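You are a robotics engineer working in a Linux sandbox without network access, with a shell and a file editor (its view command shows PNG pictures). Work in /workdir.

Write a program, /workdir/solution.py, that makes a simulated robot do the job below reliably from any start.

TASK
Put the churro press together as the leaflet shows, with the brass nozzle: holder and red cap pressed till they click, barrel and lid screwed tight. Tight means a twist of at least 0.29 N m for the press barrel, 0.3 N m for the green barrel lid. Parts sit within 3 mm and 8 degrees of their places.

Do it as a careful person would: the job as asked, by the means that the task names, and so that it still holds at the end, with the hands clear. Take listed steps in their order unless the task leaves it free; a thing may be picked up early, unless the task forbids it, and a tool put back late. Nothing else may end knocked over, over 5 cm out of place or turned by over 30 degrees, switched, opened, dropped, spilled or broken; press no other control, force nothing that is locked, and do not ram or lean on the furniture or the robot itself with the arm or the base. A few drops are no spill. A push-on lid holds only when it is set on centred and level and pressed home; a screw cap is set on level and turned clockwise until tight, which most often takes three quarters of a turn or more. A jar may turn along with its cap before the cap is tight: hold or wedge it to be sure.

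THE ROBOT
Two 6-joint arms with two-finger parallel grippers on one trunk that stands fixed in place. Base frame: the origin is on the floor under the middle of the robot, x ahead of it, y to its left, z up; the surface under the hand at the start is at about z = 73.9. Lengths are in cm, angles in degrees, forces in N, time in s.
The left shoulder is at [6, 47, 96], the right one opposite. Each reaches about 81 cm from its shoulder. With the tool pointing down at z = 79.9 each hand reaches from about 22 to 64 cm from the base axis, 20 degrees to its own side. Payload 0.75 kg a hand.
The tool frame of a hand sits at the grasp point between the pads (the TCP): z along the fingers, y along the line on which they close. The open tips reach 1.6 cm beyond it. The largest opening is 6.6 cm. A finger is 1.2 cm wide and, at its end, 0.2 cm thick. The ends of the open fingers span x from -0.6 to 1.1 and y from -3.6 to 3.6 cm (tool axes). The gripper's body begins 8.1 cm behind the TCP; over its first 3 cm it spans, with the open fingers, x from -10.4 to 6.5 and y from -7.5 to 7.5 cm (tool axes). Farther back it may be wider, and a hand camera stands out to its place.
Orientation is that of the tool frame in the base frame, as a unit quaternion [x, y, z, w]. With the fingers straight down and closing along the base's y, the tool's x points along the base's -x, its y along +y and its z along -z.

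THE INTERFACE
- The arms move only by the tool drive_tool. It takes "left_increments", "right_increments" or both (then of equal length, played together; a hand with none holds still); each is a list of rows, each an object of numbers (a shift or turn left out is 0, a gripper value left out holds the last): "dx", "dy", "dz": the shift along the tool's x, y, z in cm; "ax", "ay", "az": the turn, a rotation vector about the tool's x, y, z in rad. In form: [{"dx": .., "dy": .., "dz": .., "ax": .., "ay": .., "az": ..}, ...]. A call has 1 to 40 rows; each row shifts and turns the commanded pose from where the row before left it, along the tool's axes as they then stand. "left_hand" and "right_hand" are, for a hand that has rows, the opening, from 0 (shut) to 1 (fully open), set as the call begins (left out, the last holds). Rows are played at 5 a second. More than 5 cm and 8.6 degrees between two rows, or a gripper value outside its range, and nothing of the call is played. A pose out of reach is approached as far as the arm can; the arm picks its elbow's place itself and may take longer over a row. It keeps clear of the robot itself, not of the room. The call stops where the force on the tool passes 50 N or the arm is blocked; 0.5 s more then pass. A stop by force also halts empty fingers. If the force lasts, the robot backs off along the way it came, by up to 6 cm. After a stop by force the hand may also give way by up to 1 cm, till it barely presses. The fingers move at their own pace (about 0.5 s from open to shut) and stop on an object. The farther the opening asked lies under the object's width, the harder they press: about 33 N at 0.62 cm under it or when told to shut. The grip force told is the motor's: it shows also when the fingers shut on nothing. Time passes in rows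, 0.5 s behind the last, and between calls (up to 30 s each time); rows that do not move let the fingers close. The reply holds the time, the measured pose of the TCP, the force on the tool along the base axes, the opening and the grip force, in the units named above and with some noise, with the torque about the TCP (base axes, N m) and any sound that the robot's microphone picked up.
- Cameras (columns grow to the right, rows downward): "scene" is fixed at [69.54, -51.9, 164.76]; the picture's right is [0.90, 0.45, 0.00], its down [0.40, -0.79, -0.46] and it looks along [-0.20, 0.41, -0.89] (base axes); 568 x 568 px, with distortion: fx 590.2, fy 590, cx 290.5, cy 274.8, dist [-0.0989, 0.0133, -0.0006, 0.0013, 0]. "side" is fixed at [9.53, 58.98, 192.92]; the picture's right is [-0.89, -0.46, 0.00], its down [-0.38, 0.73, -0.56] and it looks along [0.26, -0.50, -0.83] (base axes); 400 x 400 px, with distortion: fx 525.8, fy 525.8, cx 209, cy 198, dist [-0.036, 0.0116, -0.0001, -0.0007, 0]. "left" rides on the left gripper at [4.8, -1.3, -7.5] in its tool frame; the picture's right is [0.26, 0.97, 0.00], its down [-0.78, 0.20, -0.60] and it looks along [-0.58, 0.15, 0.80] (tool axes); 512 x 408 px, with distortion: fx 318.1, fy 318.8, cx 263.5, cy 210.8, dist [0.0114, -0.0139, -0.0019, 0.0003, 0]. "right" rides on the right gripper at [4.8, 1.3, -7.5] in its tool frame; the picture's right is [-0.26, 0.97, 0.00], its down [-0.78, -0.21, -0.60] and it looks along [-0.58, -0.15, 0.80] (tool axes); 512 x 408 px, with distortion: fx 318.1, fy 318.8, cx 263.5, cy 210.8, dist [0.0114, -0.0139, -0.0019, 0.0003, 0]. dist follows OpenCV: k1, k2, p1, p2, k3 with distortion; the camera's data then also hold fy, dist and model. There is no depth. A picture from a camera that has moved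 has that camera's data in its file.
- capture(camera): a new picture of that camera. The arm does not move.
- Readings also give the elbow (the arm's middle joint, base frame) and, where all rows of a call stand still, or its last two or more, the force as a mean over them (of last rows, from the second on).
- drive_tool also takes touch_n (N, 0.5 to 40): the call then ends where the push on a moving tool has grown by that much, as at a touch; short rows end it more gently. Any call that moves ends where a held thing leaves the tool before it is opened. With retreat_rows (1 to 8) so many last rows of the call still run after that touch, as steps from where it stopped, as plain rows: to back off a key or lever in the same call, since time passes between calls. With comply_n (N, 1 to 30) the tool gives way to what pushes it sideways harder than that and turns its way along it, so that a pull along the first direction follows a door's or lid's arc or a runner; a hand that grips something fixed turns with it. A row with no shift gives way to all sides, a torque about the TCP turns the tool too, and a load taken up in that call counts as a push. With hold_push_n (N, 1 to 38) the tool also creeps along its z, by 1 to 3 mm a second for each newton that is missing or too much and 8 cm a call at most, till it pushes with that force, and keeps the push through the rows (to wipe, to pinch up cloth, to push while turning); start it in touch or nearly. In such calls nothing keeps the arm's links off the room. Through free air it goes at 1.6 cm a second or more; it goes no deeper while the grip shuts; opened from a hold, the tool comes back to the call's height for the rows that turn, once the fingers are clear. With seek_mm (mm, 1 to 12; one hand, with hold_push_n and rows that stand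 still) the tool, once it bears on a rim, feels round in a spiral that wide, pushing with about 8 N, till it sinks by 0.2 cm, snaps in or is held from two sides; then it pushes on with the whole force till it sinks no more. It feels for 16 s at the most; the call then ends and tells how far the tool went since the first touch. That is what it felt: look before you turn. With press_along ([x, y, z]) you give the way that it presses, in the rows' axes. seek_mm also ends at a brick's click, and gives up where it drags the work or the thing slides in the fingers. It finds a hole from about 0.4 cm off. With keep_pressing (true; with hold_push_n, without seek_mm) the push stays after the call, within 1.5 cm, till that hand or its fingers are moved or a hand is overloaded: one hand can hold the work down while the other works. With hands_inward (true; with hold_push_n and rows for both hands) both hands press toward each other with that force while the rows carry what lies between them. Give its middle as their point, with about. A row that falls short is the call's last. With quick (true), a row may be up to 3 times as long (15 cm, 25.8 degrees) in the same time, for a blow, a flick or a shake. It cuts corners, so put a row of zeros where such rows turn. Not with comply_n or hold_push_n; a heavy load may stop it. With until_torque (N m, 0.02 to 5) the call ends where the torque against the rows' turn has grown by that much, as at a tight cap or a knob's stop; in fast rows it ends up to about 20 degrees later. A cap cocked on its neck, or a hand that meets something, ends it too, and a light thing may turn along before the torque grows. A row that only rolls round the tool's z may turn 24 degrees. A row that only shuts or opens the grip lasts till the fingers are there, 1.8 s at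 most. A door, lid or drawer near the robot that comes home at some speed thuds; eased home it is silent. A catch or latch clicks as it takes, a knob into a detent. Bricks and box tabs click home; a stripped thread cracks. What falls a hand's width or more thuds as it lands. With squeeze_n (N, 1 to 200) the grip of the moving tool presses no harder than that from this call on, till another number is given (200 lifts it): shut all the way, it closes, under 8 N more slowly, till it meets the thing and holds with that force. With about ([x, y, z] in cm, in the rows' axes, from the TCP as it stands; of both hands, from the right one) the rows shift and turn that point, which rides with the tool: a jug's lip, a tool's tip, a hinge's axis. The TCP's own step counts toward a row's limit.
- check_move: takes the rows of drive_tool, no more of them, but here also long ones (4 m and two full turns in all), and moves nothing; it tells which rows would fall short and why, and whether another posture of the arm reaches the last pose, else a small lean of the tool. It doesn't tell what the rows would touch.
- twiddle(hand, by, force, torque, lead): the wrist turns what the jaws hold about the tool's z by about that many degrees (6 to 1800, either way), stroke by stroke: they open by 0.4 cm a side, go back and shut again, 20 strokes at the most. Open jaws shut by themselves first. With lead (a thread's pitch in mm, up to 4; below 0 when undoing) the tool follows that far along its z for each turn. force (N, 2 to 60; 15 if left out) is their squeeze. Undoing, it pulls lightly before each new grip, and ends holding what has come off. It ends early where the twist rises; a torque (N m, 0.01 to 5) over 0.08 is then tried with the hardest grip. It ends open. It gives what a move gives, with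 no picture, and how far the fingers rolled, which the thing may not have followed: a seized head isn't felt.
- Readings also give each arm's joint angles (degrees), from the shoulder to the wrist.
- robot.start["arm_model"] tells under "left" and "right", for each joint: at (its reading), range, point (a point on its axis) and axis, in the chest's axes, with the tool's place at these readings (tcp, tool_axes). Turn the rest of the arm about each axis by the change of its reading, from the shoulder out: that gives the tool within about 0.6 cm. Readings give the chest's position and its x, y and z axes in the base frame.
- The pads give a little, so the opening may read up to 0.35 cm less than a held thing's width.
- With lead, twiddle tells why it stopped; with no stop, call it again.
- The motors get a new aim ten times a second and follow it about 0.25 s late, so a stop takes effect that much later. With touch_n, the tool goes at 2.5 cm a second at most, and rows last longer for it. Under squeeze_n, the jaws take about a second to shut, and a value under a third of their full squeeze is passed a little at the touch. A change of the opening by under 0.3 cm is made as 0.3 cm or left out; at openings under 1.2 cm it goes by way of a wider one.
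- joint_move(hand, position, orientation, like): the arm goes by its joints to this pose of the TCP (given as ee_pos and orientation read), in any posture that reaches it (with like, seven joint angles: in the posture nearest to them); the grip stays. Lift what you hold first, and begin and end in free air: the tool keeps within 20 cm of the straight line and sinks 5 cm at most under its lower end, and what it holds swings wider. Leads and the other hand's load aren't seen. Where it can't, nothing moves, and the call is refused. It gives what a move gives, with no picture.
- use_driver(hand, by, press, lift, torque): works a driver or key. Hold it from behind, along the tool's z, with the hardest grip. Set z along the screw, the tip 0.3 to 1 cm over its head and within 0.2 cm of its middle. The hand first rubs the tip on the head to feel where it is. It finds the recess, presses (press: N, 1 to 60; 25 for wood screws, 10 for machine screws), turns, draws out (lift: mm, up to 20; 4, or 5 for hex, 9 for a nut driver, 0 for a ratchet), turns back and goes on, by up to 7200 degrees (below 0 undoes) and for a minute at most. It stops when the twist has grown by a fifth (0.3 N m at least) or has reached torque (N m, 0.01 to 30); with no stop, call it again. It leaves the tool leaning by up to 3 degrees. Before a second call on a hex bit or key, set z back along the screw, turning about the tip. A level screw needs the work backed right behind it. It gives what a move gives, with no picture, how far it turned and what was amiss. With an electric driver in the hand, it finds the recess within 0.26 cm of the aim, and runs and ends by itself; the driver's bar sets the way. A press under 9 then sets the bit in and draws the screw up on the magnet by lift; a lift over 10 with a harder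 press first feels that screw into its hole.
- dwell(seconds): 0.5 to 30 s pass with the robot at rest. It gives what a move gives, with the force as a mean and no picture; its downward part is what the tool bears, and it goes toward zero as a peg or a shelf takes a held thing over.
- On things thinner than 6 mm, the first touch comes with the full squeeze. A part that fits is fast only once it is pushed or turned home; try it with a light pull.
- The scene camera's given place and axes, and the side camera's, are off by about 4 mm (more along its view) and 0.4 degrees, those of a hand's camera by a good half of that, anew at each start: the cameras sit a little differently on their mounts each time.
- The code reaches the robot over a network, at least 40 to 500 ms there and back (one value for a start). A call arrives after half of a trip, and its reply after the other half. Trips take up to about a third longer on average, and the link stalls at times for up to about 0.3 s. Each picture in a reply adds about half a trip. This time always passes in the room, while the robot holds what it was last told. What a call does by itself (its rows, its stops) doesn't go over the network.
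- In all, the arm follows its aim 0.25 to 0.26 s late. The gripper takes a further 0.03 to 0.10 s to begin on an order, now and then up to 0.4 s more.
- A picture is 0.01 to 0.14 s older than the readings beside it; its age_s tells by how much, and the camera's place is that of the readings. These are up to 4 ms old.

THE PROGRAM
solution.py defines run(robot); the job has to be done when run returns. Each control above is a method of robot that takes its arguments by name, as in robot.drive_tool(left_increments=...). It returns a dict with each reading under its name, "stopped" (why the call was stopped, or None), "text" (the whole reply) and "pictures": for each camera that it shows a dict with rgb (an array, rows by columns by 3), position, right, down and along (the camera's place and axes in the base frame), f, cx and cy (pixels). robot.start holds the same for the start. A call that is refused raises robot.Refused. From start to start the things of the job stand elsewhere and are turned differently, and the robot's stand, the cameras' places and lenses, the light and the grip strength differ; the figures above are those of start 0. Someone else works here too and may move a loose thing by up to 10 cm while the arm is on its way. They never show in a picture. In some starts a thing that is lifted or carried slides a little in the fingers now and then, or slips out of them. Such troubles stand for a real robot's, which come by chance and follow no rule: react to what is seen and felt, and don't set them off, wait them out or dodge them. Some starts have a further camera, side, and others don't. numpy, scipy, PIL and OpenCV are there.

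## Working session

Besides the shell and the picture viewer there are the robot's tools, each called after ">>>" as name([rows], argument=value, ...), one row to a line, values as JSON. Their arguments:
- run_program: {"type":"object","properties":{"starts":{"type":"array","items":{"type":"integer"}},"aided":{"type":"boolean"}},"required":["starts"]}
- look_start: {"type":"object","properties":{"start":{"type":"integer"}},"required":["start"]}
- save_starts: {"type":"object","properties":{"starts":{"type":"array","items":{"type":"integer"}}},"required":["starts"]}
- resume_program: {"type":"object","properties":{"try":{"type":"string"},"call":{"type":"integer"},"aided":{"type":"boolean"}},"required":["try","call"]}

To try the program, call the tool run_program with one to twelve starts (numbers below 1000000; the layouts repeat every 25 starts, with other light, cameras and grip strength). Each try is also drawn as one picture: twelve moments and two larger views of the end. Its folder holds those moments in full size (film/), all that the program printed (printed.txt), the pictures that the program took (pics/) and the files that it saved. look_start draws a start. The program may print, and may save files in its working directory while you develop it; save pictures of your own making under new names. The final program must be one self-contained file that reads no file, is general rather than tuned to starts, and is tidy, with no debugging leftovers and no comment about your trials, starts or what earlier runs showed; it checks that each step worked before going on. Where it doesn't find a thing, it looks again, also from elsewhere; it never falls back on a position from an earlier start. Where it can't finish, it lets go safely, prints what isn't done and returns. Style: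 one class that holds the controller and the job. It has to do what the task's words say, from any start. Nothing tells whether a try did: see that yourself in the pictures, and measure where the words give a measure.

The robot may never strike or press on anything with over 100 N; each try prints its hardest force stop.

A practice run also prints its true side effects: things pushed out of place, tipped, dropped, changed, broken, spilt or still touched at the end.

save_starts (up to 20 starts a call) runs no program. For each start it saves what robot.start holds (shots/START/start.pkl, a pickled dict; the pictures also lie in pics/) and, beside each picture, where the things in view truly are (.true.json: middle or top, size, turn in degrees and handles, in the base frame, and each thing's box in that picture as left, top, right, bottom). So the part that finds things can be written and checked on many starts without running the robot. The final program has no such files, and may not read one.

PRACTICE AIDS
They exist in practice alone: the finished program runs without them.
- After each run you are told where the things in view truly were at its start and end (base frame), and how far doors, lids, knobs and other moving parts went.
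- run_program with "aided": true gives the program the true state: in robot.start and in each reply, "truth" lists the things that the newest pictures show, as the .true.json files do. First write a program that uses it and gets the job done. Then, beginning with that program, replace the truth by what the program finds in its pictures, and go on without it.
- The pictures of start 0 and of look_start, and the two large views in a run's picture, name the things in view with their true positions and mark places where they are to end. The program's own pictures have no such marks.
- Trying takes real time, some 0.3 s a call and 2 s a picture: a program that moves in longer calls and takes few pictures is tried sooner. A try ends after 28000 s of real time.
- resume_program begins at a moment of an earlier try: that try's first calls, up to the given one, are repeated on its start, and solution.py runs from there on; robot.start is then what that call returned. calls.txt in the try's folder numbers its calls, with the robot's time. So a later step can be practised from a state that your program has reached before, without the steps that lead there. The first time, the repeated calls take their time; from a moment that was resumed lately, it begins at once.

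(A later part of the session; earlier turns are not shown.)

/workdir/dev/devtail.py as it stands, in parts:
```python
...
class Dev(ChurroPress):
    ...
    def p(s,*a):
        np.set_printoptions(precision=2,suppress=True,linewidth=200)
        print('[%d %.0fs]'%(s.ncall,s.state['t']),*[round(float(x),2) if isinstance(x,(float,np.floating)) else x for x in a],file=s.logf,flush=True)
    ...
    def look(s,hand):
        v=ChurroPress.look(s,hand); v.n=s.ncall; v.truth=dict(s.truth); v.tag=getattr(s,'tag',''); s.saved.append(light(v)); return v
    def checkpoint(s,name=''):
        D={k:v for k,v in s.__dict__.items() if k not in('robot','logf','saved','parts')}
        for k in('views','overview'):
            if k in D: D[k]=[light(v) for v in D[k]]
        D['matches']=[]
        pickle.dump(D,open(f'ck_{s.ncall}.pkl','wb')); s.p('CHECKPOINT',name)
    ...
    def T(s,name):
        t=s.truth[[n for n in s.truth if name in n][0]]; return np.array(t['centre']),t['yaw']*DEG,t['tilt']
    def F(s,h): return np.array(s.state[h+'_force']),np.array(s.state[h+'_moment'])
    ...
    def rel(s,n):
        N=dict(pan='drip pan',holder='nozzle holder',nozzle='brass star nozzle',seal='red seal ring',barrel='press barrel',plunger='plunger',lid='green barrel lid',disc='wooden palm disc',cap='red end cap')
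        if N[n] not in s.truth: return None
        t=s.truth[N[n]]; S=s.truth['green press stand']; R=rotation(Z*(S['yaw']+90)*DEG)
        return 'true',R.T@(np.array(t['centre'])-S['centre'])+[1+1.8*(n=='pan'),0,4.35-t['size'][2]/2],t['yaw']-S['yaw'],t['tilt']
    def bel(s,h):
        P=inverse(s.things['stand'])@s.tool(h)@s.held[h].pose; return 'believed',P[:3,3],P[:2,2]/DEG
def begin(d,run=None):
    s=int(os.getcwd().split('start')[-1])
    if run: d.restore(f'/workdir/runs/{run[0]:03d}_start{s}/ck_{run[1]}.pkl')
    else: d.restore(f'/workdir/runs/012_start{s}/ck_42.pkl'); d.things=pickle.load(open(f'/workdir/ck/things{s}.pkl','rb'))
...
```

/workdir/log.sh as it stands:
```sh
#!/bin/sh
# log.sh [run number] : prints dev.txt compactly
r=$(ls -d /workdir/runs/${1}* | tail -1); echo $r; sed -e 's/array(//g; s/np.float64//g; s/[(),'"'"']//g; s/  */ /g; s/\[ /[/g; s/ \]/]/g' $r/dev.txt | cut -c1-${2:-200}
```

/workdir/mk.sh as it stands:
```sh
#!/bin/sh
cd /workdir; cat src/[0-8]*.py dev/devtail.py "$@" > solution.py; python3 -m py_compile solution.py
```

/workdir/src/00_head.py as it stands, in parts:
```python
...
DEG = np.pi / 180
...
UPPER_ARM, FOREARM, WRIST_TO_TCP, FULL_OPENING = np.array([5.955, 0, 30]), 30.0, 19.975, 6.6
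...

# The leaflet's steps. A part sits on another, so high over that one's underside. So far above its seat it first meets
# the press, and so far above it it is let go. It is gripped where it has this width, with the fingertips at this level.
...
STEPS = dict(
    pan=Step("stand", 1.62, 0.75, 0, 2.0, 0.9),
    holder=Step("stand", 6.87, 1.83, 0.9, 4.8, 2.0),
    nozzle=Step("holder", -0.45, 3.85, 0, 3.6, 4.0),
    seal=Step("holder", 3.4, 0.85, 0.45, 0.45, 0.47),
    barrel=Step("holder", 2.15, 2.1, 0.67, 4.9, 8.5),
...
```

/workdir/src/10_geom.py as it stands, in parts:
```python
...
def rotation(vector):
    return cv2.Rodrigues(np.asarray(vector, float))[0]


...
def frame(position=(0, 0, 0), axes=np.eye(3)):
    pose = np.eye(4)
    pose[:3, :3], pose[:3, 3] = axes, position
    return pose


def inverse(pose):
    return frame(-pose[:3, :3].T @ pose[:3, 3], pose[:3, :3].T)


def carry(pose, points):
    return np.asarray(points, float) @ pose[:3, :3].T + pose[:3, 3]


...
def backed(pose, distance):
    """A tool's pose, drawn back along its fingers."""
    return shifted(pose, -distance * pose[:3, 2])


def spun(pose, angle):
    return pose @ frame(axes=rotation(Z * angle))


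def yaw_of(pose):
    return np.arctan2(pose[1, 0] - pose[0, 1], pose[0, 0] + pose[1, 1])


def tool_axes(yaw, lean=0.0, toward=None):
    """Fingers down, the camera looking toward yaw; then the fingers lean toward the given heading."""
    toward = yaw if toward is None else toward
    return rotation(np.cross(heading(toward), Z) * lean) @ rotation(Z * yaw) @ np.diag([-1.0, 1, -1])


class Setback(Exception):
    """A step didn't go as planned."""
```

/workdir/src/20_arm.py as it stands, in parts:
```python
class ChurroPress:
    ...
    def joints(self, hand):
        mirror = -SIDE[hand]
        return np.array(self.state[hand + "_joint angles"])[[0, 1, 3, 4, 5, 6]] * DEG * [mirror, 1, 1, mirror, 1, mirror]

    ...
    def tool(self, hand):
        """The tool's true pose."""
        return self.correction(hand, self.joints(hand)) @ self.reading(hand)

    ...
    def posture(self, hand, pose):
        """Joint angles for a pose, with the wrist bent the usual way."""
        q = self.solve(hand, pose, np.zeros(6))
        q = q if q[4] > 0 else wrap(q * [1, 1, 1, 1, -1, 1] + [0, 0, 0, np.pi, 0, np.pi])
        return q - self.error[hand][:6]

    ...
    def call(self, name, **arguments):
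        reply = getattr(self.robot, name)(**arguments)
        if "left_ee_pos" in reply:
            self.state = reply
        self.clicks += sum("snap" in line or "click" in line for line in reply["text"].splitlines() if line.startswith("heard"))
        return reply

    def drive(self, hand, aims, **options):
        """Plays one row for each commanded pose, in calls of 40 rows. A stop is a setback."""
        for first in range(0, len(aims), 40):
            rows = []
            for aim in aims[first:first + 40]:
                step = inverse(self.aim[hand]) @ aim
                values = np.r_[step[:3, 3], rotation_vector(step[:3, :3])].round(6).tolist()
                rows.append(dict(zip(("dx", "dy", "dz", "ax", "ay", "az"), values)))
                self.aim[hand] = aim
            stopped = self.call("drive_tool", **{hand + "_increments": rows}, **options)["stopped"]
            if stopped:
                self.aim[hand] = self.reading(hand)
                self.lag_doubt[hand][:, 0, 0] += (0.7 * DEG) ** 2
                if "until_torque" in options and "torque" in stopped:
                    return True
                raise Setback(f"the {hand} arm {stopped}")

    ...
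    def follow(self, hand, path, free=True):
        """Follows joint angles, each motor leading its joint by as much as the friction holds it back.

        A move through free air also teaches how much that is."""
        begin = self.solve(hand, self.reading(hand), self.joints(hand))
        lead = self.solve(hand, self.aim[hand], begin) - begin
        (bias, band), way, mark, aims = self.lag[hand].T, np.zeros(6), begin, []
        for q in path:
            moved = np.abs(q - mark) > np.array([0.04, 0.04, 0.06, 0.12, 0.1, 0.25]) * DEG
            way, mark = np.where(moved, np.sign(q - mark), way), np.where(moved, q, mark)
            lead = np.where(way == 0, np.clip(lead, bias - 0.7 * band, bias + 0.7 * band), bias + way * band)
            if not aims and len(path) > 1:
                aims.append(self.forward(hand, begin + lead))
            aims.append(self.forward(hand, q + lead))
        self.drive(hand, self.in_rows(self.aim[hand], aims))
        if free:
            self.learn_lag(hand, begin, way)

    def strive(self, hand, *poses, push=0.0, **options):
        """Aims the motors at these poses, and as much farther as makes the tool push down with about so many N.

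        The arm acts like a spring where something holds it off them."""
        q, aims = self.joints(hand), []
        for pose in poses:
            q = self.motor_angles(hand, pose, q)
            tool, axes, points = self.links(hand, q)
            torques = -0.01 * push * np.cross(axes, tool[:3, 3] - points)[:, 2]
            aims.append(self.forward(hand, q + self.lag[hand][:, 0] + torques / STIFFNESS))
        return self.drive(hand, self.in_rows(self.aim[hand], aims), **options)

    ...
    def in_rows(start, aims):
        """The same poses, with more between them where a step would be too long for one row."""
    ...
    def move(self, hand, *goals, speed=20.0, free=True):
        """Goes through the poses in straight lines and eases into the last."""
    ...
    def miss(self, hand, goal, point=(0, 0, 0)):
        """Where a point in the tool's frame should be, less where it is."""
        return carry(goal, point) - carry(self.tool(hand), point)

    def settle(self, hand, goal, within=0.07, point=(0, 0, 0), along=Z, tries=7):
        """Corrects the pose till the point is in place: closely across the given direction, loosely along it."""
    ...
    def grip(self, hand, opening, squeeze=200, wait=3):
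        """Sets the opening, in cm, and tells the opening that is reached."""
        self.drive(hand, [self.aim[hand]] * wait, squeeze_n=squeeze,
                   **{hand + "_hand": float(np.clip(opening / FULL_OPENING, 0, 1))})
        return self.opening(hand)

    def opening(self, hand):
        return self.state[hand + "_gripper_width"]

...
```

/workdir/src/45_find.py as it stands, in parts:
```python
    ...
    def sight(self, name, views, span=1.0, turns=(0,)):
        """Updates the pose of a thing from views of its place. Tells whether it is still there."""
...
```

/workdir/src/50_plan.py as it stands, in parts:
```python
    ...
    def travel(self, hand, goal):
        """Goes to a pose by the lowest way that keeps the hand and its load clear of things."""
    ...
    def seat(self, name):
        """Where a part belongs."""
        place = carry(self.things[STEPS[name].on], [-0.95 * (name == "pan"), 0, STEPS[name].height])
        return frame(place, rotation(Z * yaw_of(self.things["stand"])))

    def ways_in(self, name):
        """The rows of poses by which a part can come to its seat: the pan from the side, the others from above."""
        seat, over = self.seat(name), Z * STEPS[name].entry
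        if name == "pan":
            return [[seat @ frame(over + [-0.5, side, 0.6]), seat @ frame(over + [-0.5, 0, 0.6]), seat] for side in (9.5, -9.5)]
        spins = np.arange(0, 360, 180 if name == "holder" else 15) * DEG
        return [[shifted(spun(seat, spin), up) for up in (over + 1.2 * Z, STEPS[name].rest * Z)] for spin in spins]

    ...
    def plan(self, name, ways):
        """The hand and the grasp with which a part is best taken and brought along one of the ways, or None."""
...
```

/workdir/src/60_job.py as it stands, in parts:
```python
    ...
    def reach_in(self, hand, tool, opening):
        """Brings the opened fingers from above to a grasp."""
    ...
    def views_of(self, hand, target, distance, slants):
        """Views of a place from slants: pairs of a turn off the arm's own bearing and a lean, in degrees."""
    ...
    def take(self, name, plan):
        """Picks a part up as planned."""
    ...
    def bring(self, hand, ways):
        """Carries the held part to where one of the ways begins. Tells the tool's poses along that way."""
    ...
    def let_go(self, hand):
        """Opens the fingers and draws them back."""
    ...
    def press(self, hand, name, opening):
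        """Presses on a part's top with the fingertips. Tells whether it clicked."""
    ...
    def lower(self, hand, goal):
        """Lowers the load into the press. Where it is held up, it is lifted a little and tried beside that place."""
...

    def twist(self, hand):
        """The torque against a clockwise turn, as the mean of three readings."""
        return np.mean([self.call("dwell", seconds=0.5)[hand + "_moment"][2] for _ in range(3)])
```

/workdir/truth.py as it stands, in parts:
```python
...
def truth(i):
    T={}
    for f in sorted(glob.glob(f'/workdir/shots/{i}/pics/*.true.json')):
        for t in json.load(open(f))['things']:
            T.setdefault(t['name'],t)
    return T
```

>>> resume_program(try="022_start22", call=425, aided=true)

```text
start 22: the program ran to its end; ended at 712 s after 62 calls; force stops 0; side effects: cp barrel is still touched; picture: runs/025_start22/film.png
truly, at the start (base frame, cm): green press stand middle [49.3, 13.4, 79.3], turned -81.0 degrees; drip pan middle [48.7, 44.2, 77.0], turned -88.0 degrees; brass star nozzle middle [56.8, 30.6, 78.0], turned 49.0 degrees; red seal ring middle [40.3, 38.8, 76.0], turned -88.0 degrees; plunger middle [54.5, -13.5, 82.4], turned -33.0 degrees; wooden palm disc middle [58.0, -20.4, 76.4], turned -81.0 degrees; nozzle holder middle [41.8, -3.4, 77.3], turned 53.0 degrees; press barrel middle [52.8, -7.6, 78.3], turned -120.0 degrees; green barrel lid middle [46.2, -16.0, 76.6], turned 78.0 degrees; red end cap middle [44.0, -25.8, 76.4], turned 178.0 degrees; plain steel nozzle middle [44.4, 30.7, 78.1], turned -88.0 degrees; nozzle tray middle [47.2, 37.3, 77.3], turned -88.0 degrees; plunger tray middle [51.2, -12.5, 75.6], turned -81.0 degrees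; churro press leaflet middle [76.7, 16.4, 88.2], turned -91.0 degrees
truly, at the end (base frame, cm): green press stand middle [29.9, -0.3, 79.3], turned -91.0 degrees; drip pan middle [26.1, -0.2, 78.0], turned -91.0 degrees; brass star nozzle middle [28.8, -0.3, 83.8], turned 0.0 degrees; red seal ring middle [28.7, -0.2, 85.7], turned 141.0 degrees; plunger middle [54.6, -13.6, 82.4], turned -33.0 degrees; wooden palm disc middle [58.1, -20.5, 76.4], turned -82.0 degrees; nozzle holder middle [28.8, -0.3, 83.5], turned 89.0 degrees; press barrel middle [28.3, -0.3, 89.7], turned -71.0 degrees; green barrel lid middle [46.3, -16.0, 76.6], turned 78.0 degrees; red end cap middle [44.0, -25.8, 76.4], turned 178.0 degrees; plunger tray middle [51.4, -12.6, 75.6], turned -82.0 degrees; plain steel nozzle middle [44.4, 30.7, 78.1], turned -88.0 degrees; nozzle tray middle [47.2, 37.3, 77.3], turned -88.0 degrees
```

```bash
cd /workdir && ./log.sh "" 260
```

```text
/workdir/runs/025_start22
[438 658s] -120 [-0.11 0.05 -0.02] [-3.6 -9.8 2.2] [-0.25 -0.03 0.16]
[439 660s] -90 [-0.09 0.06 0.02] [-3.9 -10.2 0.8] [-0.37 0.01 0.18]
[440 662s] -60 [-0.01 0.05 0.04] [-4.5 -9.9 0.9] [-0.2 0. 0.19]
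[441 664s] -30 [-0.03 0.01 0.08] [-4.1 -6.9 1.2] [-0.19 -0.04 0.13]
[442 666s] 0 [-0.11 0.01 0.09] [-0.5 -0.6 4.5] [-0.12 -0.1 0.16]
[443 668s] 30 [-0.16 0.01 0.11] [6.2 11.9 5.1] [-0.29 0.09 0.17]
[444 670s] 60 [-0.19 0.03 0.11] [7.5 14. 2.6] [-0.43 -0.06 0.18]
[445 672s] 90 [-0.18 0.03 0.12] [5.9 9.9 2.9] [-0.15 -0.11 0.19]
[446 674s] 120 [-0.14 0.05 0.18] [7.6 11.5 3.] [-0.41 0.21 0.18]
[447 676s] 150 [-0.12 0.04 0.2] [3. 2.4 -0.7] [0.22 -0.26 0.14]
[448 676s] true [0. -0.02 9.] 38.0 0
[459 692s] CHECKPOINT 
[461 694s] 3 2.9 [2.8 4.7 12.2] [-0.16 0.34 0.18] 4.81 true [-0.1 -0.02 9.] 36.0 0
[463 695s] 6 6.1 [4.5 6.4 10.7] [-0.29 0.05 0.16] 4.81 true [-0.1 -0.02 9.] 32.0 0
[465 696s] 9 9.0 [-4.9 -10.9 0.6] [-0.03 -0.15 0.22] 4.81 true [0. -0.02 9.] 29.0 0
[467 698s] 12 11.7 [-2.3 -4.8 5.2] [-0.17 -0.07 0.24] 4.81 true [0. -0.02 9.] 27.0 0
[469 699s] 15 14.5 [1.4 -3.5 5.4] [0.02 -0.03 0.41] 4.81 true [0. -0.02 9.] 24.0 0
[471 701s] 18 16.9 [5.6 7.8 11.] [-0.13 0.13 0.65] 4.81 true [0. -0.02 9.] 22.0 0
[473 702s] 21 19.7 [5.4 6.4 11.] [-0.21 0.09 0.73] 4.82 true [0. -0.02 9.] 20.0 0
[475 703s] 24 22.8 [2.3 -0.8 4.2] [0.03 -0.16 0.69] 4.85 true [0. -0.02 9.] 20.0 0
[477 704s] 27 25.9 [3. 1.2 3.4] [-0.12 0.12 0.61] 4.85 true [0. -0.02 9.] 20.0 0
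[479 705s] 30 28.7 [-2.9 -9.7 0.7] [0. -0.22 0.53] 4.83 true [0. -0.02 9.] 20.0 0
[481 707s] 40 38.3 [6.4 6. 8.5] [-0.22 -0.04 0.94] 4.77 true [0. -0.02 9.] 19.0 0
[483 708s] 50 48.5 [8.7 10.5 8.7] [-0.37 0.04 0.75] 4.84 true [-0.1 -0.02 9.] 18.0 1
[485 710s] 60 58.2 [11.3 12.9 9.8] [-0.39 -0.1 0.78] 4.75 true [-0.2 -0.12 9.] 18.0 1
[487 712s] 70 70.2 [9.7 13.1 3.6] [0.02 -0.08 0.] 4.4 true [-0.6 -0.03 9.] 20.0 4
```

```bash
cd /workdir && python3 - <<'E'
def sub(f,a,b,n=1):
    s=open(f).read(); assert a in s,(f,a); open(f,'w').write(s.replace(a,b,n))
open('dev/sub.py','w').write('''def sub(f,a,b,n=1):
    import glob
    f=glob.glob('/workdir/src/'+f+'*')[0] if '/' not in f else f
    s=open(f).read(); assert a in s,(f,a); open(f,'w').write(s.replace(a,b,n))
''')
f='src/20_arm.py'
sub(f,'''                if "until_torque" in options and "torque" in stopped:
                    return True
''','')
sub(f,'def strive(self, hand, *poses, push=0.0, **options):','def strive(self, hand, *poses, push=0.0):')
sub(f,'return self.drive(hand, self.in_rows(self.aim[hand], aims), **options)','self.drive(hand, self.in_rows(self.aim[hand], aims))')
f='src/60_job.py'
s=open(f).read(); s=s[:s.index('    def twist(')]+'''    def screw(self, hand, name):
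        """Turns a part clockwise, stroke by stroke, till it is tight. The steps are short, and shorter once the twist
        rises, since fingers that slip round a tight part lever it over."""
        middle = frame(carry(self.seat(name), (10.4 if name == "barrel" else 1.5) * Z), tool_axes(0))

        def rolled(degrees, drop=0.0):
            return spun(middle, degrees * DEG - self.posture(hand, middle)[5]) @ frame([-0.3, 0, drop])

        def torque():
            return self.state[hand + "_moment"][2]

        self.travel(hand, backed(rolled(-100), 6))
        self.reach_in(hand, rolled(-100), FULL_OPENING)
        for _ in range(9):
            self.move(hand, rolled(-100), rolled(-158))
            idle = []
            for angle in (-152, -149, -146):
                self.move(hand, rolled(angle))
                idle.append(torque())
            self.settle(hand, rolled(angle))
            if abs(self.grip(hand, 0, wait=5) - STEPS[name].width) > 0.4:
                raise Setback(f"the {name} isn't gripped")
            twists = [0.0]
            self.checkpoint()
            while angle < 145 and twists[-1] < 0.46 and sum(twist > 0.25 for twist in twists) < 5:
                angle += 2.5 if twists[-1] > 0.13 else 14
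                self.move(hand, rolled(angle, 0.25), speed=2, free=False)
                twists.append(torque() - np.mean(idle))
            self.look(hand)
            self.p('stroke', np.array(idle), np.array(twists), self.miss(hand, rolled(angle)), self.rel(name))
            self.strive(hand, self.tool(hand))
            self.grip(hand, FULL_OPENING)
            if max(twists) > 0.37:
                self.move(hand, backed(self.tool(hand), 6), speed=6)
                return
        raise Setback(f"the {name} doesn't get tight")
'''
open(f,'w').write(s)
E
cat > dev/e23.py <<'E'
def experiment(d):
    begin(d,(25,459)); h='right'; n='barrel'; d.grip(h,6.6); d.move(h,backed(d.tool(h),6))
    c=carry(d.things['stand'],(9.0+10.3)*Z)
    d.screw(h,n); d.things[n]=d.seat(n)
    d.sight(n,d.views_of(h,c,16,((-60,0),(60,0)))); d.p(d.rel(n),(inverse(d.things['stand'])@d.things[n])[:3,3]); d.checkpoint()
    for n in ('plunger','lid'):
        h=d.take(n,d.plan(n,d.ways_in(n))); W=d.bring(h,d.ways_in(n)); d.checkpoint(); d.lower(h,W[-1]); d.let_go(h)
        d.sight(n,d.views_of(h,c+2*Z,16,((-60,0),(60,0)))); d.p(d.rel(n),(inverse(d.things['stand'])@d.things[n])[:3,3]); d.checkpoint()
    d.screw(h,n); d.checkpoint()
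E
./mk.sh dev/e23.py
```

```text
(no output)
```

>>> resume_program(try="025_start22", call=459, aided=true)

```text
start 22: the program ran to its end; ended at 1083 s after 255 calls; force stops 0; side effects: none; picture: runs/026_start22/film.png
truly, at the start (base frame, cm): green press stand middle [49.3, 13.4, 79.3], turned -81.0 degrees; drip pan middle [48.7, 44.2, 77.0], turned -88.0 degrees; brass star nozzle middle [56.8, 30.6, 78.0], turned 49.0 degrees; red seal ring middle [40.3, 38.8, 76.0], turned -88.0 degrees; plunger middle [54.5, -13.5, 82.4], turned -33.0 degrees; wooden palm disc middle [58.0, -20.4, 76.4], turned -81.0 degrees; nozzle holder middle [41.8, -3.4, 77.3], turned 53.0 degrees; press barrel middle [52.8, -7.6, 78.3], turned -120.0 degrees; green barrel lid middle [46.2, -16.0, 76.6], turned 78.0 degrees; red end cap middle [44.0, -25.8, 76.4], turned 178.0 degrees; plain steel nozzle middle [44.4, 30.7, 78.1], turned -88.0 degrees; nozzle tray middle [47.2, 37.3, 77.3], turned -88.0 degrees; plunger tray middle [51.2, -12.5, 75.6], turned -81.0 degrees; churro press leaflet middle [76.7, 16.4, 88.2], turned -91.0 degrees
truly, at the end (base frame, cm): green press stand middle [29.9, -0.3, 79.3], turned -91.0 degrees; drip pan middle [26.1, -0.2, 78.0], turned -91.0 degrees; plunger middle [28.9, -0.3, 92.9], turned -5.0 degrees; wooden palm disc middle [58.1, -20.5, 76.4], turned -82.0 degrees; nozzle holder middle [28.9, -0.3, 83.5], turned 88.0 degrees; press barrel middle [28.8, -0.3, 89.7], turned -76.0 degrees; green barrel lid middle [28.8, -0.3, 95.3], turned 86.0 degrees; red end cap middle [44.0, -25.8, 76.4], turned 178.0 degrees; plain steel nozzle middle [44.4, 30.7, 78.1], turned -88.0 degrees; nozzle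 tray middle [47.2, 37.3, 77.3], turned -88.0 degrees; plunger tray middle [51.4, -12.6, 75.6], turned -82.0 degrees
```

```bash
cd /workdir && ./log.sh "" 260
```

```text
/workdir/runs/026_start22
[480 724s] CHECKPOINT 
[486 728s] stroke [0.1 0.13 0.12] [0. 0.2 0.33 0.22 0.37 0.6] [-0. 0.06 -0.11] true [0. -0.02 9.] 21.0 0
[494 749s] sight barrel 0.6 0.49 0.5 [0.06 0. -0.09] [-0. -0. 1.]
[494 749s] true [0. -0.02 9.] 21.0 0 [0.06 0. 8.93]
[494 749s] CHECKPOINT 
[494 749s] TAKE plunger right 20.0
[496 756s] sight plunger 0.57 0.33 0.59 [0.13 -0.1 -0.02] [0. 0. 1.]
[504 768s] width 1.09 33.0 [-0.02 -0.02 0.1]
[506 769s] load plunger 0.61 0.31 0.58 [3.79 0.01 10.77] [0.03 -0.06 0.14] [0.3 -0.36 0.]
[506 769s] bring 0.27
[508 775s] load plunger 0.59 0.31 0.72 [3.79 0.07 10.78] [-0.01 0.07 0.01] [-0.09 0.51 0.]
[508 775s] CHECKPOINT 
[516 783s] over [0. 0. 0.] believed [-0.02 0.05 20.71] [0.05 -0.13]
[526 796s] lower -0.01 believed [0.18 0.32 11.08] [-0.14 -0.76] [2.9 4.5 8.5] [-0.08 0.06 0.05] true [-0. 0.08 11.1] 86.0 0
[535 813s] sight plunger 0.53 0.37 0.81 [-0.12 -0.21 -0.01] [0. -0.01 1.]
[535 813s] true [0. -0.02 11.1] 86.0 0 [0.07 0.1 11.07]
[535 813s] CHECKPOINT 
[535 813s] TAKE lid right 10.0
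[537 820s] sight lid 0.51 0.39 0.77 [0.18 0.08 -0.1] [0. -0.01 1.]
[547 833s] width 5.62 33.2 [0.18 0.02 0.04]
[549 835s] load lid 0.49 0.3 0.68 [0.36 0.04 1.89] [0.07 0.16 -0.02] [0.05 -0.26 -0.]
[549 835s] bring 0.29
[551 841s] load lid 0.45 0.29 0.67 [0.36 0.04 1.91] [-0. 0.01 0.02] [0.25 -0.58 -0.]
[551 841s] CHECKPOINT 
[559 849s] over [0. 0. 0.] believed [-0.07 -0.05 25.21] [0.22 0.11]
[565 857s] lower 0.24 believed [0.12 0.13 19.88] [-0.06 -0.32] [4. 5.2 11.3] [-0.31 0.2 -0.06] true [-0. 0.08 19.9] 184.0 0
[574 874s] sight lid 0.47 0.39 0.77 [-0.01 -0.05 0.12] [-0. -0.01 1.]
[574 874s] true [0. -0.02 19.9] 184.0 0 [0.11 0.08 19.99]
[574 874s] CHECKPOINT 
[591 898s] CHECKPOINT 
[613 925s] stroke [0.12 0.13 0.11] [0. 0.02 0.05 0.05 0.02 0. 0. 0.02 0.04 0.02 0.08 0.06 0.01 0.03 0.04 0.02 0.05 0.06 0.01 0.06 0.06 0.04] [-0.08 0.07 0.06] true [0. -0.02 19.7] 249.0 0
[621 943s] CHECKPOINT 
[643 973s] stroke [0.12 0.11 0.14] [0. 0.01 -0. 0.02 0.04 0.04 -0. 0.05 0.02 0.04 -0.01 0.03 0.04 0.05 0.06 -0.03 0.02 0.05 0.05 0.05 0.03 0.02] [-0.01 0.09 0.13] true [-0.1 -0.02 19.6] -45.0 0
[653 993s] CHECKPOINT 
[675 1022s] stroke [0.1 0.14 0.1] [0. 0.02 0.04 0.03 -0.01 0.05 0.05 0.04 0.03 0.07 0.02 0.05 0.05 0.04 0.04 0.07 -0.01 0.03 0.04 0.02 0.09 0.05] [-0.05 0.04 0.13] true [0. -0.02 19.4] 21.0 0
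[683 1040s] CHECKPOINT 
[702 1062s] stroke [0.1 0.12 0.1] [0. 0.06 0.04 0.06 0.06 0.03 0.08 0.07 0.04 0.04 0.08 0.06 0.03 0.19 0.26 0.3 0.25 0.27 0.3] [-0.08 0.04 0.16] true [-0.1 -0.12 19.3] 189.0 0
[709 1076s] CHECKPOINT 
[711 1078s] stroke [0.14 0.09 0.08] [0. 0.64] [0.03 0.06 0.02] true [-0.1 -0.02 19.3] 177.0 0
[714 1082s] CHECKPOINT 
```

```bash
cd /workdir && cat > dev/e24.py <<'E'
def experiment(d):
    begin(d,(26,683)); h='right'; n='lid'
    middle = frame(carry(d.seat(n), 1.5 * Z), tool_axes(0))
    def at(a,drop=0): return spun(middle, a * DEG - d.posture(h, middle)[5]) @ frame([-0.3, 0, drop])
    def yaws(): d.look(h); return [round(d.T(k)[1]/DEG) for k in('barrel lid','press barrel','nozzle holder','stand')],d.T('press barrel')[2]
    def go(A):
        for a in A:
            d.move(h,at(a,.25),speed=2,free=False)
            if a>10: d.p(a,round(d.joints(h)[5]/DEG,1),*d.F(h),d.opening(h),*yaws())
    go([*range(-132,37,14),*np.arange(38.5,64,2.5)])
    for k in range(2):
        d.strive(h,d.tool(h)); d.grip(h,6.6); d.p('open',*yaws()); d.move(h,at(0)); d.move(h,at(11+k*10)); d.settle(h,at(11+k*10)); d.grip(h,0,wait=5)
        go(np.arange(14,33,3)+k*10)
    d.p(d.truth['green barrel lid'])
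    d.strive(h,d.tool(h)); d.grip(h,6.6); d.move(h,backed(d.tool(h),6)); d.things[n]=d.seat(n); c=carry(d.things['stand'],22*Z)
    for n in ('disc','cap'):
        h=d.take(n,d.plan(n,d.ways_in(n))); W=d.bring(h,d.ways_in(n)); d.checkpoint(); d.lower(h,W[-1]); d.let_go(h)
        d.sight(n,d.views_of(h,c+2*Z,16,((-60,0),(60,0)))); d.p(d.rel(n),(inverse(d.things['stand'])@d.things[n])[:3,3]); d.checkpoint()
E
./mk.sh dev/e24.py
```

```text
(no output)
```

>>> resume_program(try="026_start22", call=683, aided=true)

```text
start 22: the program ran to its end; ended at 1260 s after 234 calls; force stops 0; side effects: cp palm is still touched; picture: runs/027_start22/film.png
truly, at the start (base frame, cm): green press stand middle [49.3, 13.4, 79.3], turned -81.0 degrees; drip pan middle [48.7, 44.2, 77.0], turned -88.0 degrees; brass star nozzle middle [56.8, 30.6, 78.0], turned 49.0 degrees; red seal ring middle [40.3, 38.8, 76.0], turned -88.0 degrees; plunger middle [54.5, -13.5, 82.4], turned -33.0 degrees; wooden palm disc middle [58.0, -20.4, 76.4], turned -81.0 degrees; nozzle holder middle [41.8, -3.4, 77.3], turned 53.0 degrees; press barrel middle [52.8, -7.6, 78.3], turned -120.0 degrees; green barrel lid middle [46.2, -16.0, 76.6], turned 78.0 degrees; red end cap middle [44.0, -25.8, 76.4], turned 178.0 degrees; plain steel nozzle middle [44.4, 30.7, 78.1], turned -88.0 degrees; nozzle tray middle [47.2, 37.3, 77.3], turned -88.0 degrees; plunger tray middle [51.2, -12.5, 75.6], turned -81.0 degrees; churro press leaflet middle [76.7, 16.4, 88.2], turned -91.0 degrees
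truly, at the end (base frame, cm): green press stand middle [29.9, -0.4, 79.3], turned -91.0 degrees; drip pan middle [26.1, -0.2, 78.0], turned -92.0 degrees; plunger middle [28.4, -0.3, 92.9], turned -4.0 degrees; wooden palm disc middle [28.7, -0.4, 100.6], turned -51.0 degrees; nozzle holder middle [28.8, -0.4, 83.5], turned 88.0 degrees; press barrel middle [28.6, -0.4, 89.7], turned -81.0 degrees; green barrel lid middle [28.3, -0.3, 95.3], turned 82.0 degrees; red end cap middle [44.0, -25.8, 76.4], turned 178.0 degrees; plain steel nozzle middle [44.4, 30.7, 78.1], turned -88.0 degrees; nozzle tray middle [47.2, 37.3, 77.3], turned -88.0 degrees; plunger tray middle [51.4, -12.6, 75.6], turned -82.0 degrees
truly, parts that move: front door knob turns from 0 (shut) to 55 (open) degrees: -0 at the start, -0 to -0 on the way, -0 at the end
Traceback (most recent call last):
  File "solution.py", line 1275, in run
    try: experiment(d)
         ~~~~~~~~~~^^^
  File "solution.py", line 1294, in experiment
    h=d.take(n,d.plan(n,d.ways_in(n))); W=d.bring(h,d.ways_in(n)); d.checkpoint(); d.lower(h,W[-1]); d.let_go(h)
                                                                                   ~~~~~~~^^^^^^^^^
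  File "solution.py", line 1183, in lower
    raise Setback(f"the {load.name} doesn't go in")
<run_path>.Setback: the disc doesn't go in
```

```bash
cd /workdir && ./log.sh "" 200
```

```text
/workdir/runs/027_start22
[696 1058s] 22 21.5 [3.2 7.6 6.1] [-0.07 -0.28 0.16] 5.61 [123 -70 88 -91] 0
[698 1060s] 36 35.1 [7.6 12.6 0.3] [-0.09 -0.13 0.27] 5.61 [110 -70 88 -91] 0
[700 1061s] 38.5 37.7 [0.4 0.6 0.6] [-0.17 -0.1 0.32] 5.61 [107 -70 88 -91] 0
[702 1062s] 41.0 39.9 [1.4 1. 2.8] [-0.21 -0.11 0.38] 5.61 [105 -71 88 -91] 0
[704 1063s] 43.5 42.6 [-0.3 -0.7 0.7] [-0.05 -0.12 0.39] 5.61 [102 -72 88 -91] 0
[706 1064s] 46.0 44.9 [0.1 -0.7 -0.3] [-0.07 -0.12 0.43] 5.61 [100 -72 88 -91] 0
[708 1065s] 48.5 47.5 [2.3 1.7 1.8] [-0.1 -0.06 0.46] 5.61 [97 -73 88 -91] 0
[710 1066s] 51.0 49.7 [-1.9 -4.8 0.6] [0.03 -0.09 0.49] 5.61 [95 -73 88 -91] 0
[712 1067s] 53.5 52.4 [6.6 11.7 9.8] [-0.32 -0.06 0.48] 5.61 [92 -73 88 -91] 0
[714 1068s] 56.0 54.7 [2.6 2.7 3.8] [-0.14 -0.05 0.48] 5.61 [90 -73 88 -91] 0
[716 1069s] 58.5 57.0 [4.2 7.6 7.] [-0.16 0.02 0.59] 5.61 [88 -74 88 -91] 0
[718 1070s] 61.0 59.4 [1.5 0.5 1.8] [0.12 -0.13 0.8] 5.61 [86 -77 88 -91] 0
[720 1071s] 63.5 61.4 [6.2 5.1 6.9] [-0.15 0.07 0.92] 5.61 [84 -78 88 -91] 0
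[723 1074s] open [85 -78 88 -91] 0
[729 1082s] 14 13.3 [-5.1 -13.2 1.] [0.08 -0.1 0.39] 5.64 [84 -78 88 -91] 0
[731 1083s] 17 15.7 [2.3 0.6 5.8] [-0.04 -0.01 0.81] 5.62 [84 -78 88 -91] 0
[733 1084s] 20 18.0 [-0.5 -2.5 2.1] [-0.14 0. 1.02] 5.62 [84 -78 88 -91] 0
[735 1085s] 23 20.6 [2.3 -0.1 4.8] [-0.3 -0.11 1.16] 5.63 [83 -80 88 -91] 0
[737 1086s] 26 23.8 [0.1 -1.1 2.] [-0.31 -0.15 1.12] 5.67 [82 -80 88 -91] 0
[739 1087s] 29 27.2 [4. 2.5 2.8] [-0.21 -0.01 1.01] 5.69 [82 -80 87 -91] 1
[741 1088s] 32 31.1 [5.5 8.4 7.4] [-0.1 -0.17 0.57] 5.65 [82 -81 87 -91] 1
[744 1091s] open [82 -80 88 -91] 1
[753 1101s] 24 22.0 [10.7 15.1 2.4] [-0.22 -0.04 1.15] 5.64 [82 -81 87 -91] 1
[755 1102s] 27 25.1 [8.9 12.3 9.9] [-0.29 -0.01 1.03] 5.67 [81 -81 87 -91] 1
[757 1103s] 30 28.2 [6.1 9.1 6.] [-0.08 -0.24 0.98] 5.69 [81 -81 87 -91] 1
[759 1105s] 33 31.9 [4.5 5. 5.1] [-0.05 -0.06 0.54] 5.65 [81 -81 87 -91] 2
[761 1106s] 36 34.8 [0.2 -5.4 0.6] [0.15 -0.36 0.68] 5.6 [81 -81 88 -91] 3
[763 1108s] 39 37.5 [6.5 5.9 7.2] [-0.33 -0.04 0.8] 5.59 [81 -81 88 -91] 3
[765 1109s] 42 40.1 [1. -4.9 1.] [0.07 -0.31 0.96] 5.59 [81 -81 88 -91] 3
[765 1109s] {name: green barrel lid centre: [28.2 -0.7 95.4] size: [5.8 5.8 2.1] yaw: 81.0 tilt: 3 foot_top_z: [94.1 96.6]}
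[768 1113s] TAKE disc right 10.0
[770 1119s] sight disc 0.48 0.36 0.78 [0.17 -0.03 -0.17] [0.01 0. 1.]
[781 1133s] width 5.42 32.7 [-0.04 0.02 0.07]
[783 1135s] load disc 0.53 0.37 0.77 [0.34 0. 1.79] [-0.11 -0.04 -0.05] [0.04 -2.58 0.]
[783 1135s] bring 0.32
[785 1142s] load disc 0.56 0.37 0.75 [0.39 0.04 1.68] [0.05 0.04 -0.11] [0.11 0.78 0.]
[785 1142s] CHECKPOINT 
[792 1149s] over [0. 0. 0.] believed [0.07 0.02 25.11] [0.12 0.46]
[794 1151s] lower 2.54 believed [0.13 0.15 24.9] [-0.34 -0.85] [6.7 12.2 6.5] [-0.18 0.01 0.09] true [-0. 0.18 24.95] 39.0 1
[802 1158s] over [0.13 0. 0.] believed [0.05 -0.12 24.92] [0.31 0.57]
[804 1160s] lower 2.56 believed [0.12 -0.03 24.92] [-0.29 -0.94] [6.3 12.1 7.2] [-0.1 0.11 -0.03] true [0. -0.02 24.95] 39.0 0
[812 1167s] over [-0.11 0.08 0.] believed [0.04 0.06 25.36] [0.1 -0.21]
[814 1168s] lower 2.55 believed [-0. -0.01 24.91] [-0.19 -0.63] [2.6 4. 3.2] [0.08 0.03 0.1] true [-0.1 -0.02 24.95] 39.0 1
[818 1172s] over [0.04 -0.12 0.] believed [0.14 -0.08 25.37] [-0.16 -0.22]
[820 1173s] lower 2.49 believed [0.16 0.24 24.85] [-0.39 -1.] [-0.1 1.1 9.7] [0.03 -0.03 0.] true [-0.01 0.28 24.85] 39.0 0
[821 1174s] over [0.04 0.12 0.] believed [0.12 0.18 25.19] [0.16 0.36]
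[823 1176s] lower 2.48 believed [0.13 0.28 24.84] [-0.46 -0.65] [7.2 12.8 5.5] [-0.13 0.1 0.12] true [-0.01 0.28 24.85] 39.0 1
[831 1184s] over [-0.11 -0.08 0.] believed [-0.01 -0.05 25.35] [-0.08 0.09]
[833 1185s] lower 2.47 believed [0.04 0. 24.83] [-0.31 -0.43] [6.4 13. 5.3] [-0.11 -0.01 0.07] true [-0.1 -0.02 24.85] 39.0 1
[840 1191s] over [0.26 0. 0.] believed [0.33 0.07 25.24] [-0.12 -0.07]
[842 1193s] lower 2.46 believed [0.35 0.12 24.82] [-0.45 -0.64] [7.1 12.8 5.8] [-0.13 0.11 0.05] true [0.2 0.09 24.85] 39.0 1
[847 1198s] over [-0.17 0.2 0.] believed [-0.09 0.25 25.16] [-0.02 0.]
[849 1199s] lower 2.47 believed [-0.12 0.29 24.83] [-0.2 -0.63] [6.4 13.2 6.7] [-0.18 0.01 0.13] true [-0.31 0.28 24.85] 39.0 1
[857 1207s] over [-0.04 -0.26 0.] believed [0.11 -0.17 25.31] [-0.03 0.]
[859 1208s] lower 2.48 believed [0.13 -0.09 24.84] [-0.39 -0.49] [7.8 12.3 5.1] [-0.1 0.15 0.12] true [0. -0.12 24.85] 39.0 1
[867 1216s] over [0.22 0.14 0.] believed [0.26 0.09 25.29] [0.07 0.31]
[869 1217s] lower 2.47 believed [0.33 0.2 24.84] [-0.45 -0.65] [5.8 11.5 5.1] [-0.11 0.08 0.1] true [0.2 0.19 24.85] 39.0 1
[871 1220s] over [-0.25 0.07 0.] believed [-0.21 0.11 25.19] [0.15 0.19]
[873 1221s] lower 2.47 believed [-0.17 0.22 24.83] [-0.28 -0.69] [6.2 13.4 4.5] [-0.09 0.1 -0.09] true [-0.3 0.18 24.85] 39.0 1
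[880 1228s] over [0.11 -0.24 0.] believed [0.22 -0.19 25.19] [-0.01 -0.01]
[882 1229s] lower 2.46 believed [0.21 -0.14 24.82] [-0.34 -0.85] [5.9 12.6 6.3] [-0.12 0.03 0.09] true [0. -0.12 24.85] 39.0 1
[884 1231s] over [0.11 0.24 0.] believed [0.16 0.3 25.16] [0.08 0.05]
[886 1232s] lower 2.46 believed [0.18 0.37 24.82] [-0.42 -0.91] [6.5 11.3 5.4] [-0.06 0.1 0.08] true [0.09 0.38 24.85] 39.0 1
[893 1239s] over [-0.25 -0.07 0.] believed [-0.18 -0.04 25.21] [0.1 0.03]
[895 1241s] lower 2.46 believed [-0.14 0.01 24.82] [-0.33 -0.85] [4.4 13.1 5.4] [-0.04 0.12 -0.02] true [-0.3 -0.02 24.85] 39.0 1
[897 1243s] over [0.22 -0.14 0.] believed [0.29 -0.12 25.25] [0.09 0.04]
[899 1244s] lower 2.46 believed [0.26 -0.05 24.82] [-0.09 -0.58] [6.1 14.3 5.8] [-0.12 0.02 -0.09] true [0.1 -0.02 24.85] 39.0 1
[906 1250s] over [-0.04 0.26 0.] believed [0.02 0.28 25.19] [0.03 0.15]
[908 1252s] lower 2.44 believed [0.03 0.37 24.81] [-0.19 -0.63] [5.8 12.6 6.9] [-0.16 0.06 0.04] true [-0.11 0.38 24.85] 40.0 1
[915 1258s] over [-0.17 -0.2 0.] believed [-0.1 -0.15 25.13] [-0.01 -0.01]
[917 1260s] lower 2.45 believed [-0.07 -0.08 24.81] [-0.18 -0.64] [5.2 12.9 6.7] [-0.12 -0.01 -0.11] true [-0.2 -0.02 24.85] 40.0 1
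[917 1260s] Traceback most recent call last:
 File "solution.py" line 1275 in run
 try: experimentd
 ~~~~~~~~~~^^^
 File "solution.py" line 1294 in experiment
 h=d.takend.plannd.ways_inn; W=d.bringhd.ways_inn; d.checkpoint; d.lowerhW[-1]; d.let_goh
 ~~~~~~~^^^^^^^^^
 File "solution.py" line 1183 in lower
 raise Setbackf"the {load.name} doesnt go in"
<run_path>.Setback: the disc doesnt go in
```

```bash
cd /workdir && cat > dev/e25.py <<'E'
def experiment(d):
    begin(d,(25,459)); h='right'; n='barrel'
    middle = frame(carry(d.seat(n), 10.4 * Z), tool_axes(0))
    def at(a,drop=0): return spun(middle, a * DEG - d.posture(h, middle)[5]) @ frame([-0.3, 0, drop])
    def yaws(): d.look(h); return [round(d.T(k)[1]/DEG) for k in('press barrel','seal','brass','nozzle holder')],d.T('press barrel')[2]
    def go(A,drop):
        L=[]
        for a in A:
            d.move(h,at(a,drop),speed=2,free=False); m=d.F(h)[1][2]-.12; L.append('%d:%.2f'%(yaws()[0][0]+90,m))
        d.p(drop,*L,d.F(h)[0])
    go(np.arange(4,25,2.5),.25)
    for k,(deep,drop) in enumerate([(0,.25),(0,.25),(0,-.3),(0,1),(2,.25),(4,.25),(-1.5,.25)]):
        d.strive(h,d.tool(h)); d.grip(h,6.6); d.p('open',*yaws()); d.move(h,at(0,deep)); d.move(h,at(11+k*7,deep)); d.settle(h,at(11+k*7,deep)); d.p(deep,d.grip(h,0,wait=5))
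        go(np.arange(13.5,27,2.5)+k*7,deep+drop)
    d.strive(h,d.tool(h)); d.grip(h,6.6); d.move(h,at(0)); d.settle(h,at(0))
    d.call('twiddle',hand=h,by=90,torque=.4,lead=2); d.p(*yaws())
E
./mk.sh dev/e25.py
```

```text
(no output)
```

>>> resume_program(try="025_start22", call=459, aided=true)

```text
start 22: the program ran to its end; ended at 854 s after 176 calls; force stops 0; side effects: none; picture: runs/028_start22/film.png
truly, at the start (base frame, cm): green press stand middle [49.3, 13.4, 79.3], turned -81.0 degrees; drip pan middle [48.7, 44.2, 77.0], turned -88.0 degrees; brass star nozzle middle [56.8, 30.6, 78.0], turned 49.0 degrees; red seal ring middle [40.3, 38.8, 76.0], turned -88.0 degrees; plunger middle [54.5, -13.5, 82.4], turned -33.0 degrees; wooden palm disc middle [58.0, -20.4, 76.4], turned -81.0 degrees; nozzle holder middle [41.8, -3.4, 77.3], turned 53.0 degrees; press barrel middle [52.8, -7.6, 78.3], turned -120.0 degrees; green barrel lid middle [46.2, -16.0, 76.6], turned 78.0 degrees; red end cap middle [44.0, -25.8, 76.4], turned 178.0 degrees; plain steel nozzle middle [44.4, 30.7, 78.1], turned -88.0 degrees; nozzle tray middle [47.2, 37.3, 77.3], turned -88.0 degrees; plunger tray middle [51.2, -12.5, 75.6], turned -81.0 degrees; churro press leaflet middle [76.7, 16.4, 88.2], turned -91.0 degrees
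truly, at the end (base frame, cm): green press stand middle [29.8, -0.4, 79.3], turned -92.0 degrees; drip pan middle [26.1, -0.2, 78.0], turned -92.0 degrees; red seal ring middle [28.8, -0.3, 85.7], turned 139.0 degrees; plunger middle [54.6, -13.6, 82.4], turned -33.0 degrees; wooden palm disc middle [58.1, -20.5, 76.4], turned -82.0 degrees; nozzle holder middle [28.8, -0.3, 83.5], turned 87.0 degrees; press barrel middle [28.8, -0.3, 89.7], turned -74.0 degrees; green barrel lid middle [46.3, -16.0, 76.6], turned 78.0 degrees; red end cap middle [44.0, -25.8, 76.4], turned 178.0 degrees; plunger tray middle [51.4, -12.6, 75.6], turned -82.0 degrees; plain steel nozzle middle [44.4, 30.7, 78.1], turned -88.0 degrees; nozzle tray middle [47.2, 37.3, 77.3], turned -88.0 degrees
```

```bash
cd /workdir && ./log.sh "" 400
```

```text
/workdir/runs/028_start22
[477 703s] 0.25 34:0.03 31:0.05 29:0.11 26:0.12 24:0.25 22:0.44 19:0.71 19:0.66 19:0.47 [6.3 7.2 11.2]
[480 705s] open [-71 140 1 88] 0
[490 717s] 0 4.78
[502 723s] 0.25 19:0.43 19:0.75 18:0.76 18:0.78 18:0.62 18:0.59 [3.4 2.8 4.2]
[505 725s] open [-72 140 1 88] 0
[512 735s] 0 4.79
[524 741s] 0.25 18:0.73 18:0.62 18:0.57 18:0.45 18:0.39 18:0.32 [4. 6.1 6.7]
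[527 743s] open [-72 140 1 88] 0
[533 752s] 0 4.84
[545 758s] -0.3 18:0.42 18:0.42 18:0.31 18:0.17 18:0.37 17:0.68 [3.7 1.2 -4.5]
[548 761s] open [-73 139 0 87] 1
[556 772s] 0 4.82
[568 782s] 1 17:0.01 17:0.28 17:0.50 17:0.67 17:0.69 17:0.66 [7.1 6.9 13.4]
[571 784s] open [-73 139 0 87] 0
[575 792s] 2 4.77
[587 799s] 2.25 17:0.70 16:0.75 16:0.62 16:0.60 16:0.44 16:0.39 [3.7 3.3 6.9]
[590 801s] open [-74 139 0 87] 0
[595 810s] 4 4.82
[607 816s] 4.25 16:0.52 16:0.52 16:0.40 16:0.32 16:0.24 16:0.43 [7.9 12.9 0.6]
[610 819s] open [-74 139 0 87] 0
[615 829s] -1.5 4.83
[627 836s] -1.25 16:0.34 16:0.21 16:0.39 16:0.70 16:0.80 16:0.81 [9. 12.9 2.4]
[634 854s] >> twiddle {hand: right by: 90 torque: 0.4 lead: 2} [fingers rolled: 90.0 strokes: 2]
[635 854s] [-74 139 0 87] 1
```

```bash
cd /workdir && cat > dev/e26.py <<'E'
def experiment(d):
    begin(d,(26,535)); h='right'; n='barrel'
    middle = frame(carry(d.seat(n), 10.4 * Z), tool_axes(0))
    def at(a,drop=0): return spun(middle, a * DEG - d.posture(h, middle)[5]) @ frame([-0.3, 0, drop])
    def yaws(): d.look(h); return [round(d.T(k)[1]/DEG) for k in('press barrel','seal','brass','nozzle holder')],d.T('press barrel')[2]
    def go(A,drop):
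        L=[]
        for a in A:
            d.move(h,at(a,drop),speed=2,free=False); m=d.F(h)[1][2]-.12; L.append('%d:%.2f'%(yaws()[0][0]+90,m))
        d.p(drop,*L,d.F(h)[0])
    d.travel(h,backed(at(0),6)); d.reach_in(h,at(0),6.6)
    for k,(deep,drop) in enumerate([(0,.25),(0,.25),(0,.25)]):
        if k==2:
            for i in range(8): d.call('dwell',seconds=30)
        d.p('open',*yaws()); d.move(h,at(0,deep)); d.move(h,at(11+k*7,deep)); d.settle(h,at(11+k*7,deep)); d.p(deep,d.grip(h,0,wait=5))
        go(np.arange(13.5,30,2.5)+k*7,deep+drop); d.strive(h,d.tool(h)); d.grip(h,6.6)
E
./mk.sh dev/e26.py
```

```text
(no output)
```

>>> resume_program(try="026_start22", call=535, aided=true)

```text
start 22: the program ran to its end; ended at 1128 s after 86 calls; force stops 0; side effects: none; picture: runs/029_start22/film.png
truly, at the start (base frame, cm): green press stand middle [49.3, 13.4, 79.3], turned -81.0 degrees; drip pan middle [48.7, 44.2, 77.0], turned -88.0 degrees; brass star nozzle middle [56.8, 30.6, 78.0], turned 49.0 degrees; red seal ring middle [40.3, 38.8, 76.0], turned -88.0 degrees; plunger middle [54.5, -13.5, 82.4], turned -33.0 degrees; wooden palm disc middle [58.0, -20.4, 76.4], turned -81.0 degrees; nozzle holder middle [41.8, -3.4, 77.3], turned 53.0 degrees; press barrel middle [52.8, -7.6, 78.3], turned -120.0 degrees; green barrel lid middle [46.2, -16.0, 76.6], turned 78.0 degrees; red end cap middle [44.0, -25.8, 76.4], turned 178.0 degrees; plain steel nozzle middle [44.4, 30.7, 78.1], turned -88.0 degrees; nozzle tray middle [47.2, 37.3, 77.3], turned -88.0 degrees; plunger tray middle [51.2, -12.5, 75.6], turned -81.0 degrees; churro press leaflet middle [76.7, 16.4, 88.2], turned -91.0 degrees
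truly, at the end (base frame, cm): green press stand middle [29.9, -0.3, 79.3], turned -91.0 degrees; drip pan middle [26.1, -0.2, 78.0], turned -91.0 degrees; plunger middle [28.9, -0.2, 92.9], turned -5.0 degrees; wooden palm disc middle [58.1, -20.5, 76.4], turned -82.0 degrees; nozzle holder middle [28.9, -0.3, 83.5], turned 88.0 degrees; press barrel middle [28.8, -0.3, 89.7], turned -79.0 degrees; green barrel lid middle [46.3, -16.0, 76.6], turned 78.0 degrees; red end cap middle [44.0, -25.8, 76.4], turned 178.0 degrees; plunger tray middle [51.4, -12.6, 75.6], turned -82.0 degrees; plain steel nozzle middle [44.4, 30.7, 78.1], turned -88.0 degrees; nozzle tray middle [47.2, 37.3, 77.3], turned -88.0 degrees
```

```bash
cd /workdir && ./log.sh "" 400
```

```text
/workdir/runs/029_start22
[543 826s] open [-70 140 1 88] 0
[553 837s] 0 4.77
[567 844s] 0.25 19:0.37 17:0.51 15:0.66 14:0.73 13:0.81 12:0.79 12:0.66 [-4.9 -13.1 0.5]
[570 846s] open [-78 140 1 88] 0
[575 854s] 0 4.78
[589 862s] 0.25 12:0.40 12:0.71 12:0.77 12:0.70 12:0.60 11:0.58 11:0.41 [6.3 9.5 8.7]
[600 1109s] open [-79 140 1 88] 0
[605 1118s] 0 4.8
[619 1125s] 0.25 11:0.76 11:0.61 11:0.56 11:0.44 11:0.42 11:0.24 11:0.20 [-0.3 -1. 3.2]
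```

```bash
cd /workdir && python3 - <<'E'
exec(open('dev/sub.py').read())
s=open('src/00_head.py').read()
s=s[:s.index("# The leaflet's steps")]+'''# The leaflet's steps. A part is centred on another, so high over the table. So far above its seat it first meets the
# press, and so far above it it is let go. It is gripped where it has this width, with the fingertips at this level.
Step = namedtuple("Step", "on height entry rest width tips")
STEPS = dict(
    pan=Step("stand", 1.62, 0.75, 0, 2.0, 0.9),
    holder=Step("stand", 6.87, 1.83, 0.9, 4.8, 2.0),
    nozzle=Step("stand", 6.42, 3.85, 0, 3.6, 4.0),
    seal=Step("stand", 10.25, 0.87, 0.45, 0.45, 0.47),
    barrel=Step("stand", 9.0, 2.15, 0.68, 4.9, 8.5),
    plunger=Step("barrel", 11.12, 9.4, 0.1, 1.2, 9.6),
    lid=Step("barrel", 19.28, 5.55, 0.62, 5.75, 0.25),
    disc=Step("plunger", 22.42, 2.4, 0, 5.6, 0.25),
    cap=Step("plunger", 24.02, 0.8, 0.3, 2.2, 0.25))
'''
open('src/00_head.py','w').write(s)
sub('50','''        place = carry(self.things[STEPS[name].on], [-0.95 * (name == "pan"), 0, STEPS[name].height])
        return frame(place, rotation(Z * yaw_of(self.things["stand"])))''','''        step, stand = STEPS[name], self.things["stand"]
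        x, y, _ = carry(self.things[step.on], [-0.95 * (name == "pan"), 0, self.parts[step.on].height])
        return frame([x, y, stand[2, 3] + step.height], stand[:3, :3])''')
E
cat > dev/e27.py <<'E'
def experiment(d):
    begin(d,(26,714)); h='right'; d.things['lid']=d.seat('lid'); c=carry(d.things['stand'],23*Z)
    def see(*N):
        V=d.views_of(h,c,14,((-70,0),(0,10),(70,0)))
        for n in N: d.sight(n,V); d.p(d.rel(n),carry(inverse(d.things['stand'])@d.things[n],d.parts[n].height*Z))
        d.checkpoint()
    see('lid','plunger')
    for n in ('disc','cap'):
        h=d.take(n,d.plan(n,d.ways_in(n))); W=d.bring(h,d.ways_in(n)); d.checkpoint(); d.lower(h,W[-1])
        if n=='cap':
            d.checkpoint()
            for f in (4,8,12,16): d.strive(h,W[-1],push=f); d.look(h); d.p(f,*d.bel(h),*d.F(h),d.rel(n))
        d.let_go(h); see(n,'plunger')
    d.travel(h,frame(c+8*Z,tool_axes(1.))); d.p(d.press(h,'cap',0)); see('cap')
E
./mk.sh dev/e27.py
```

```text
(no output)
```

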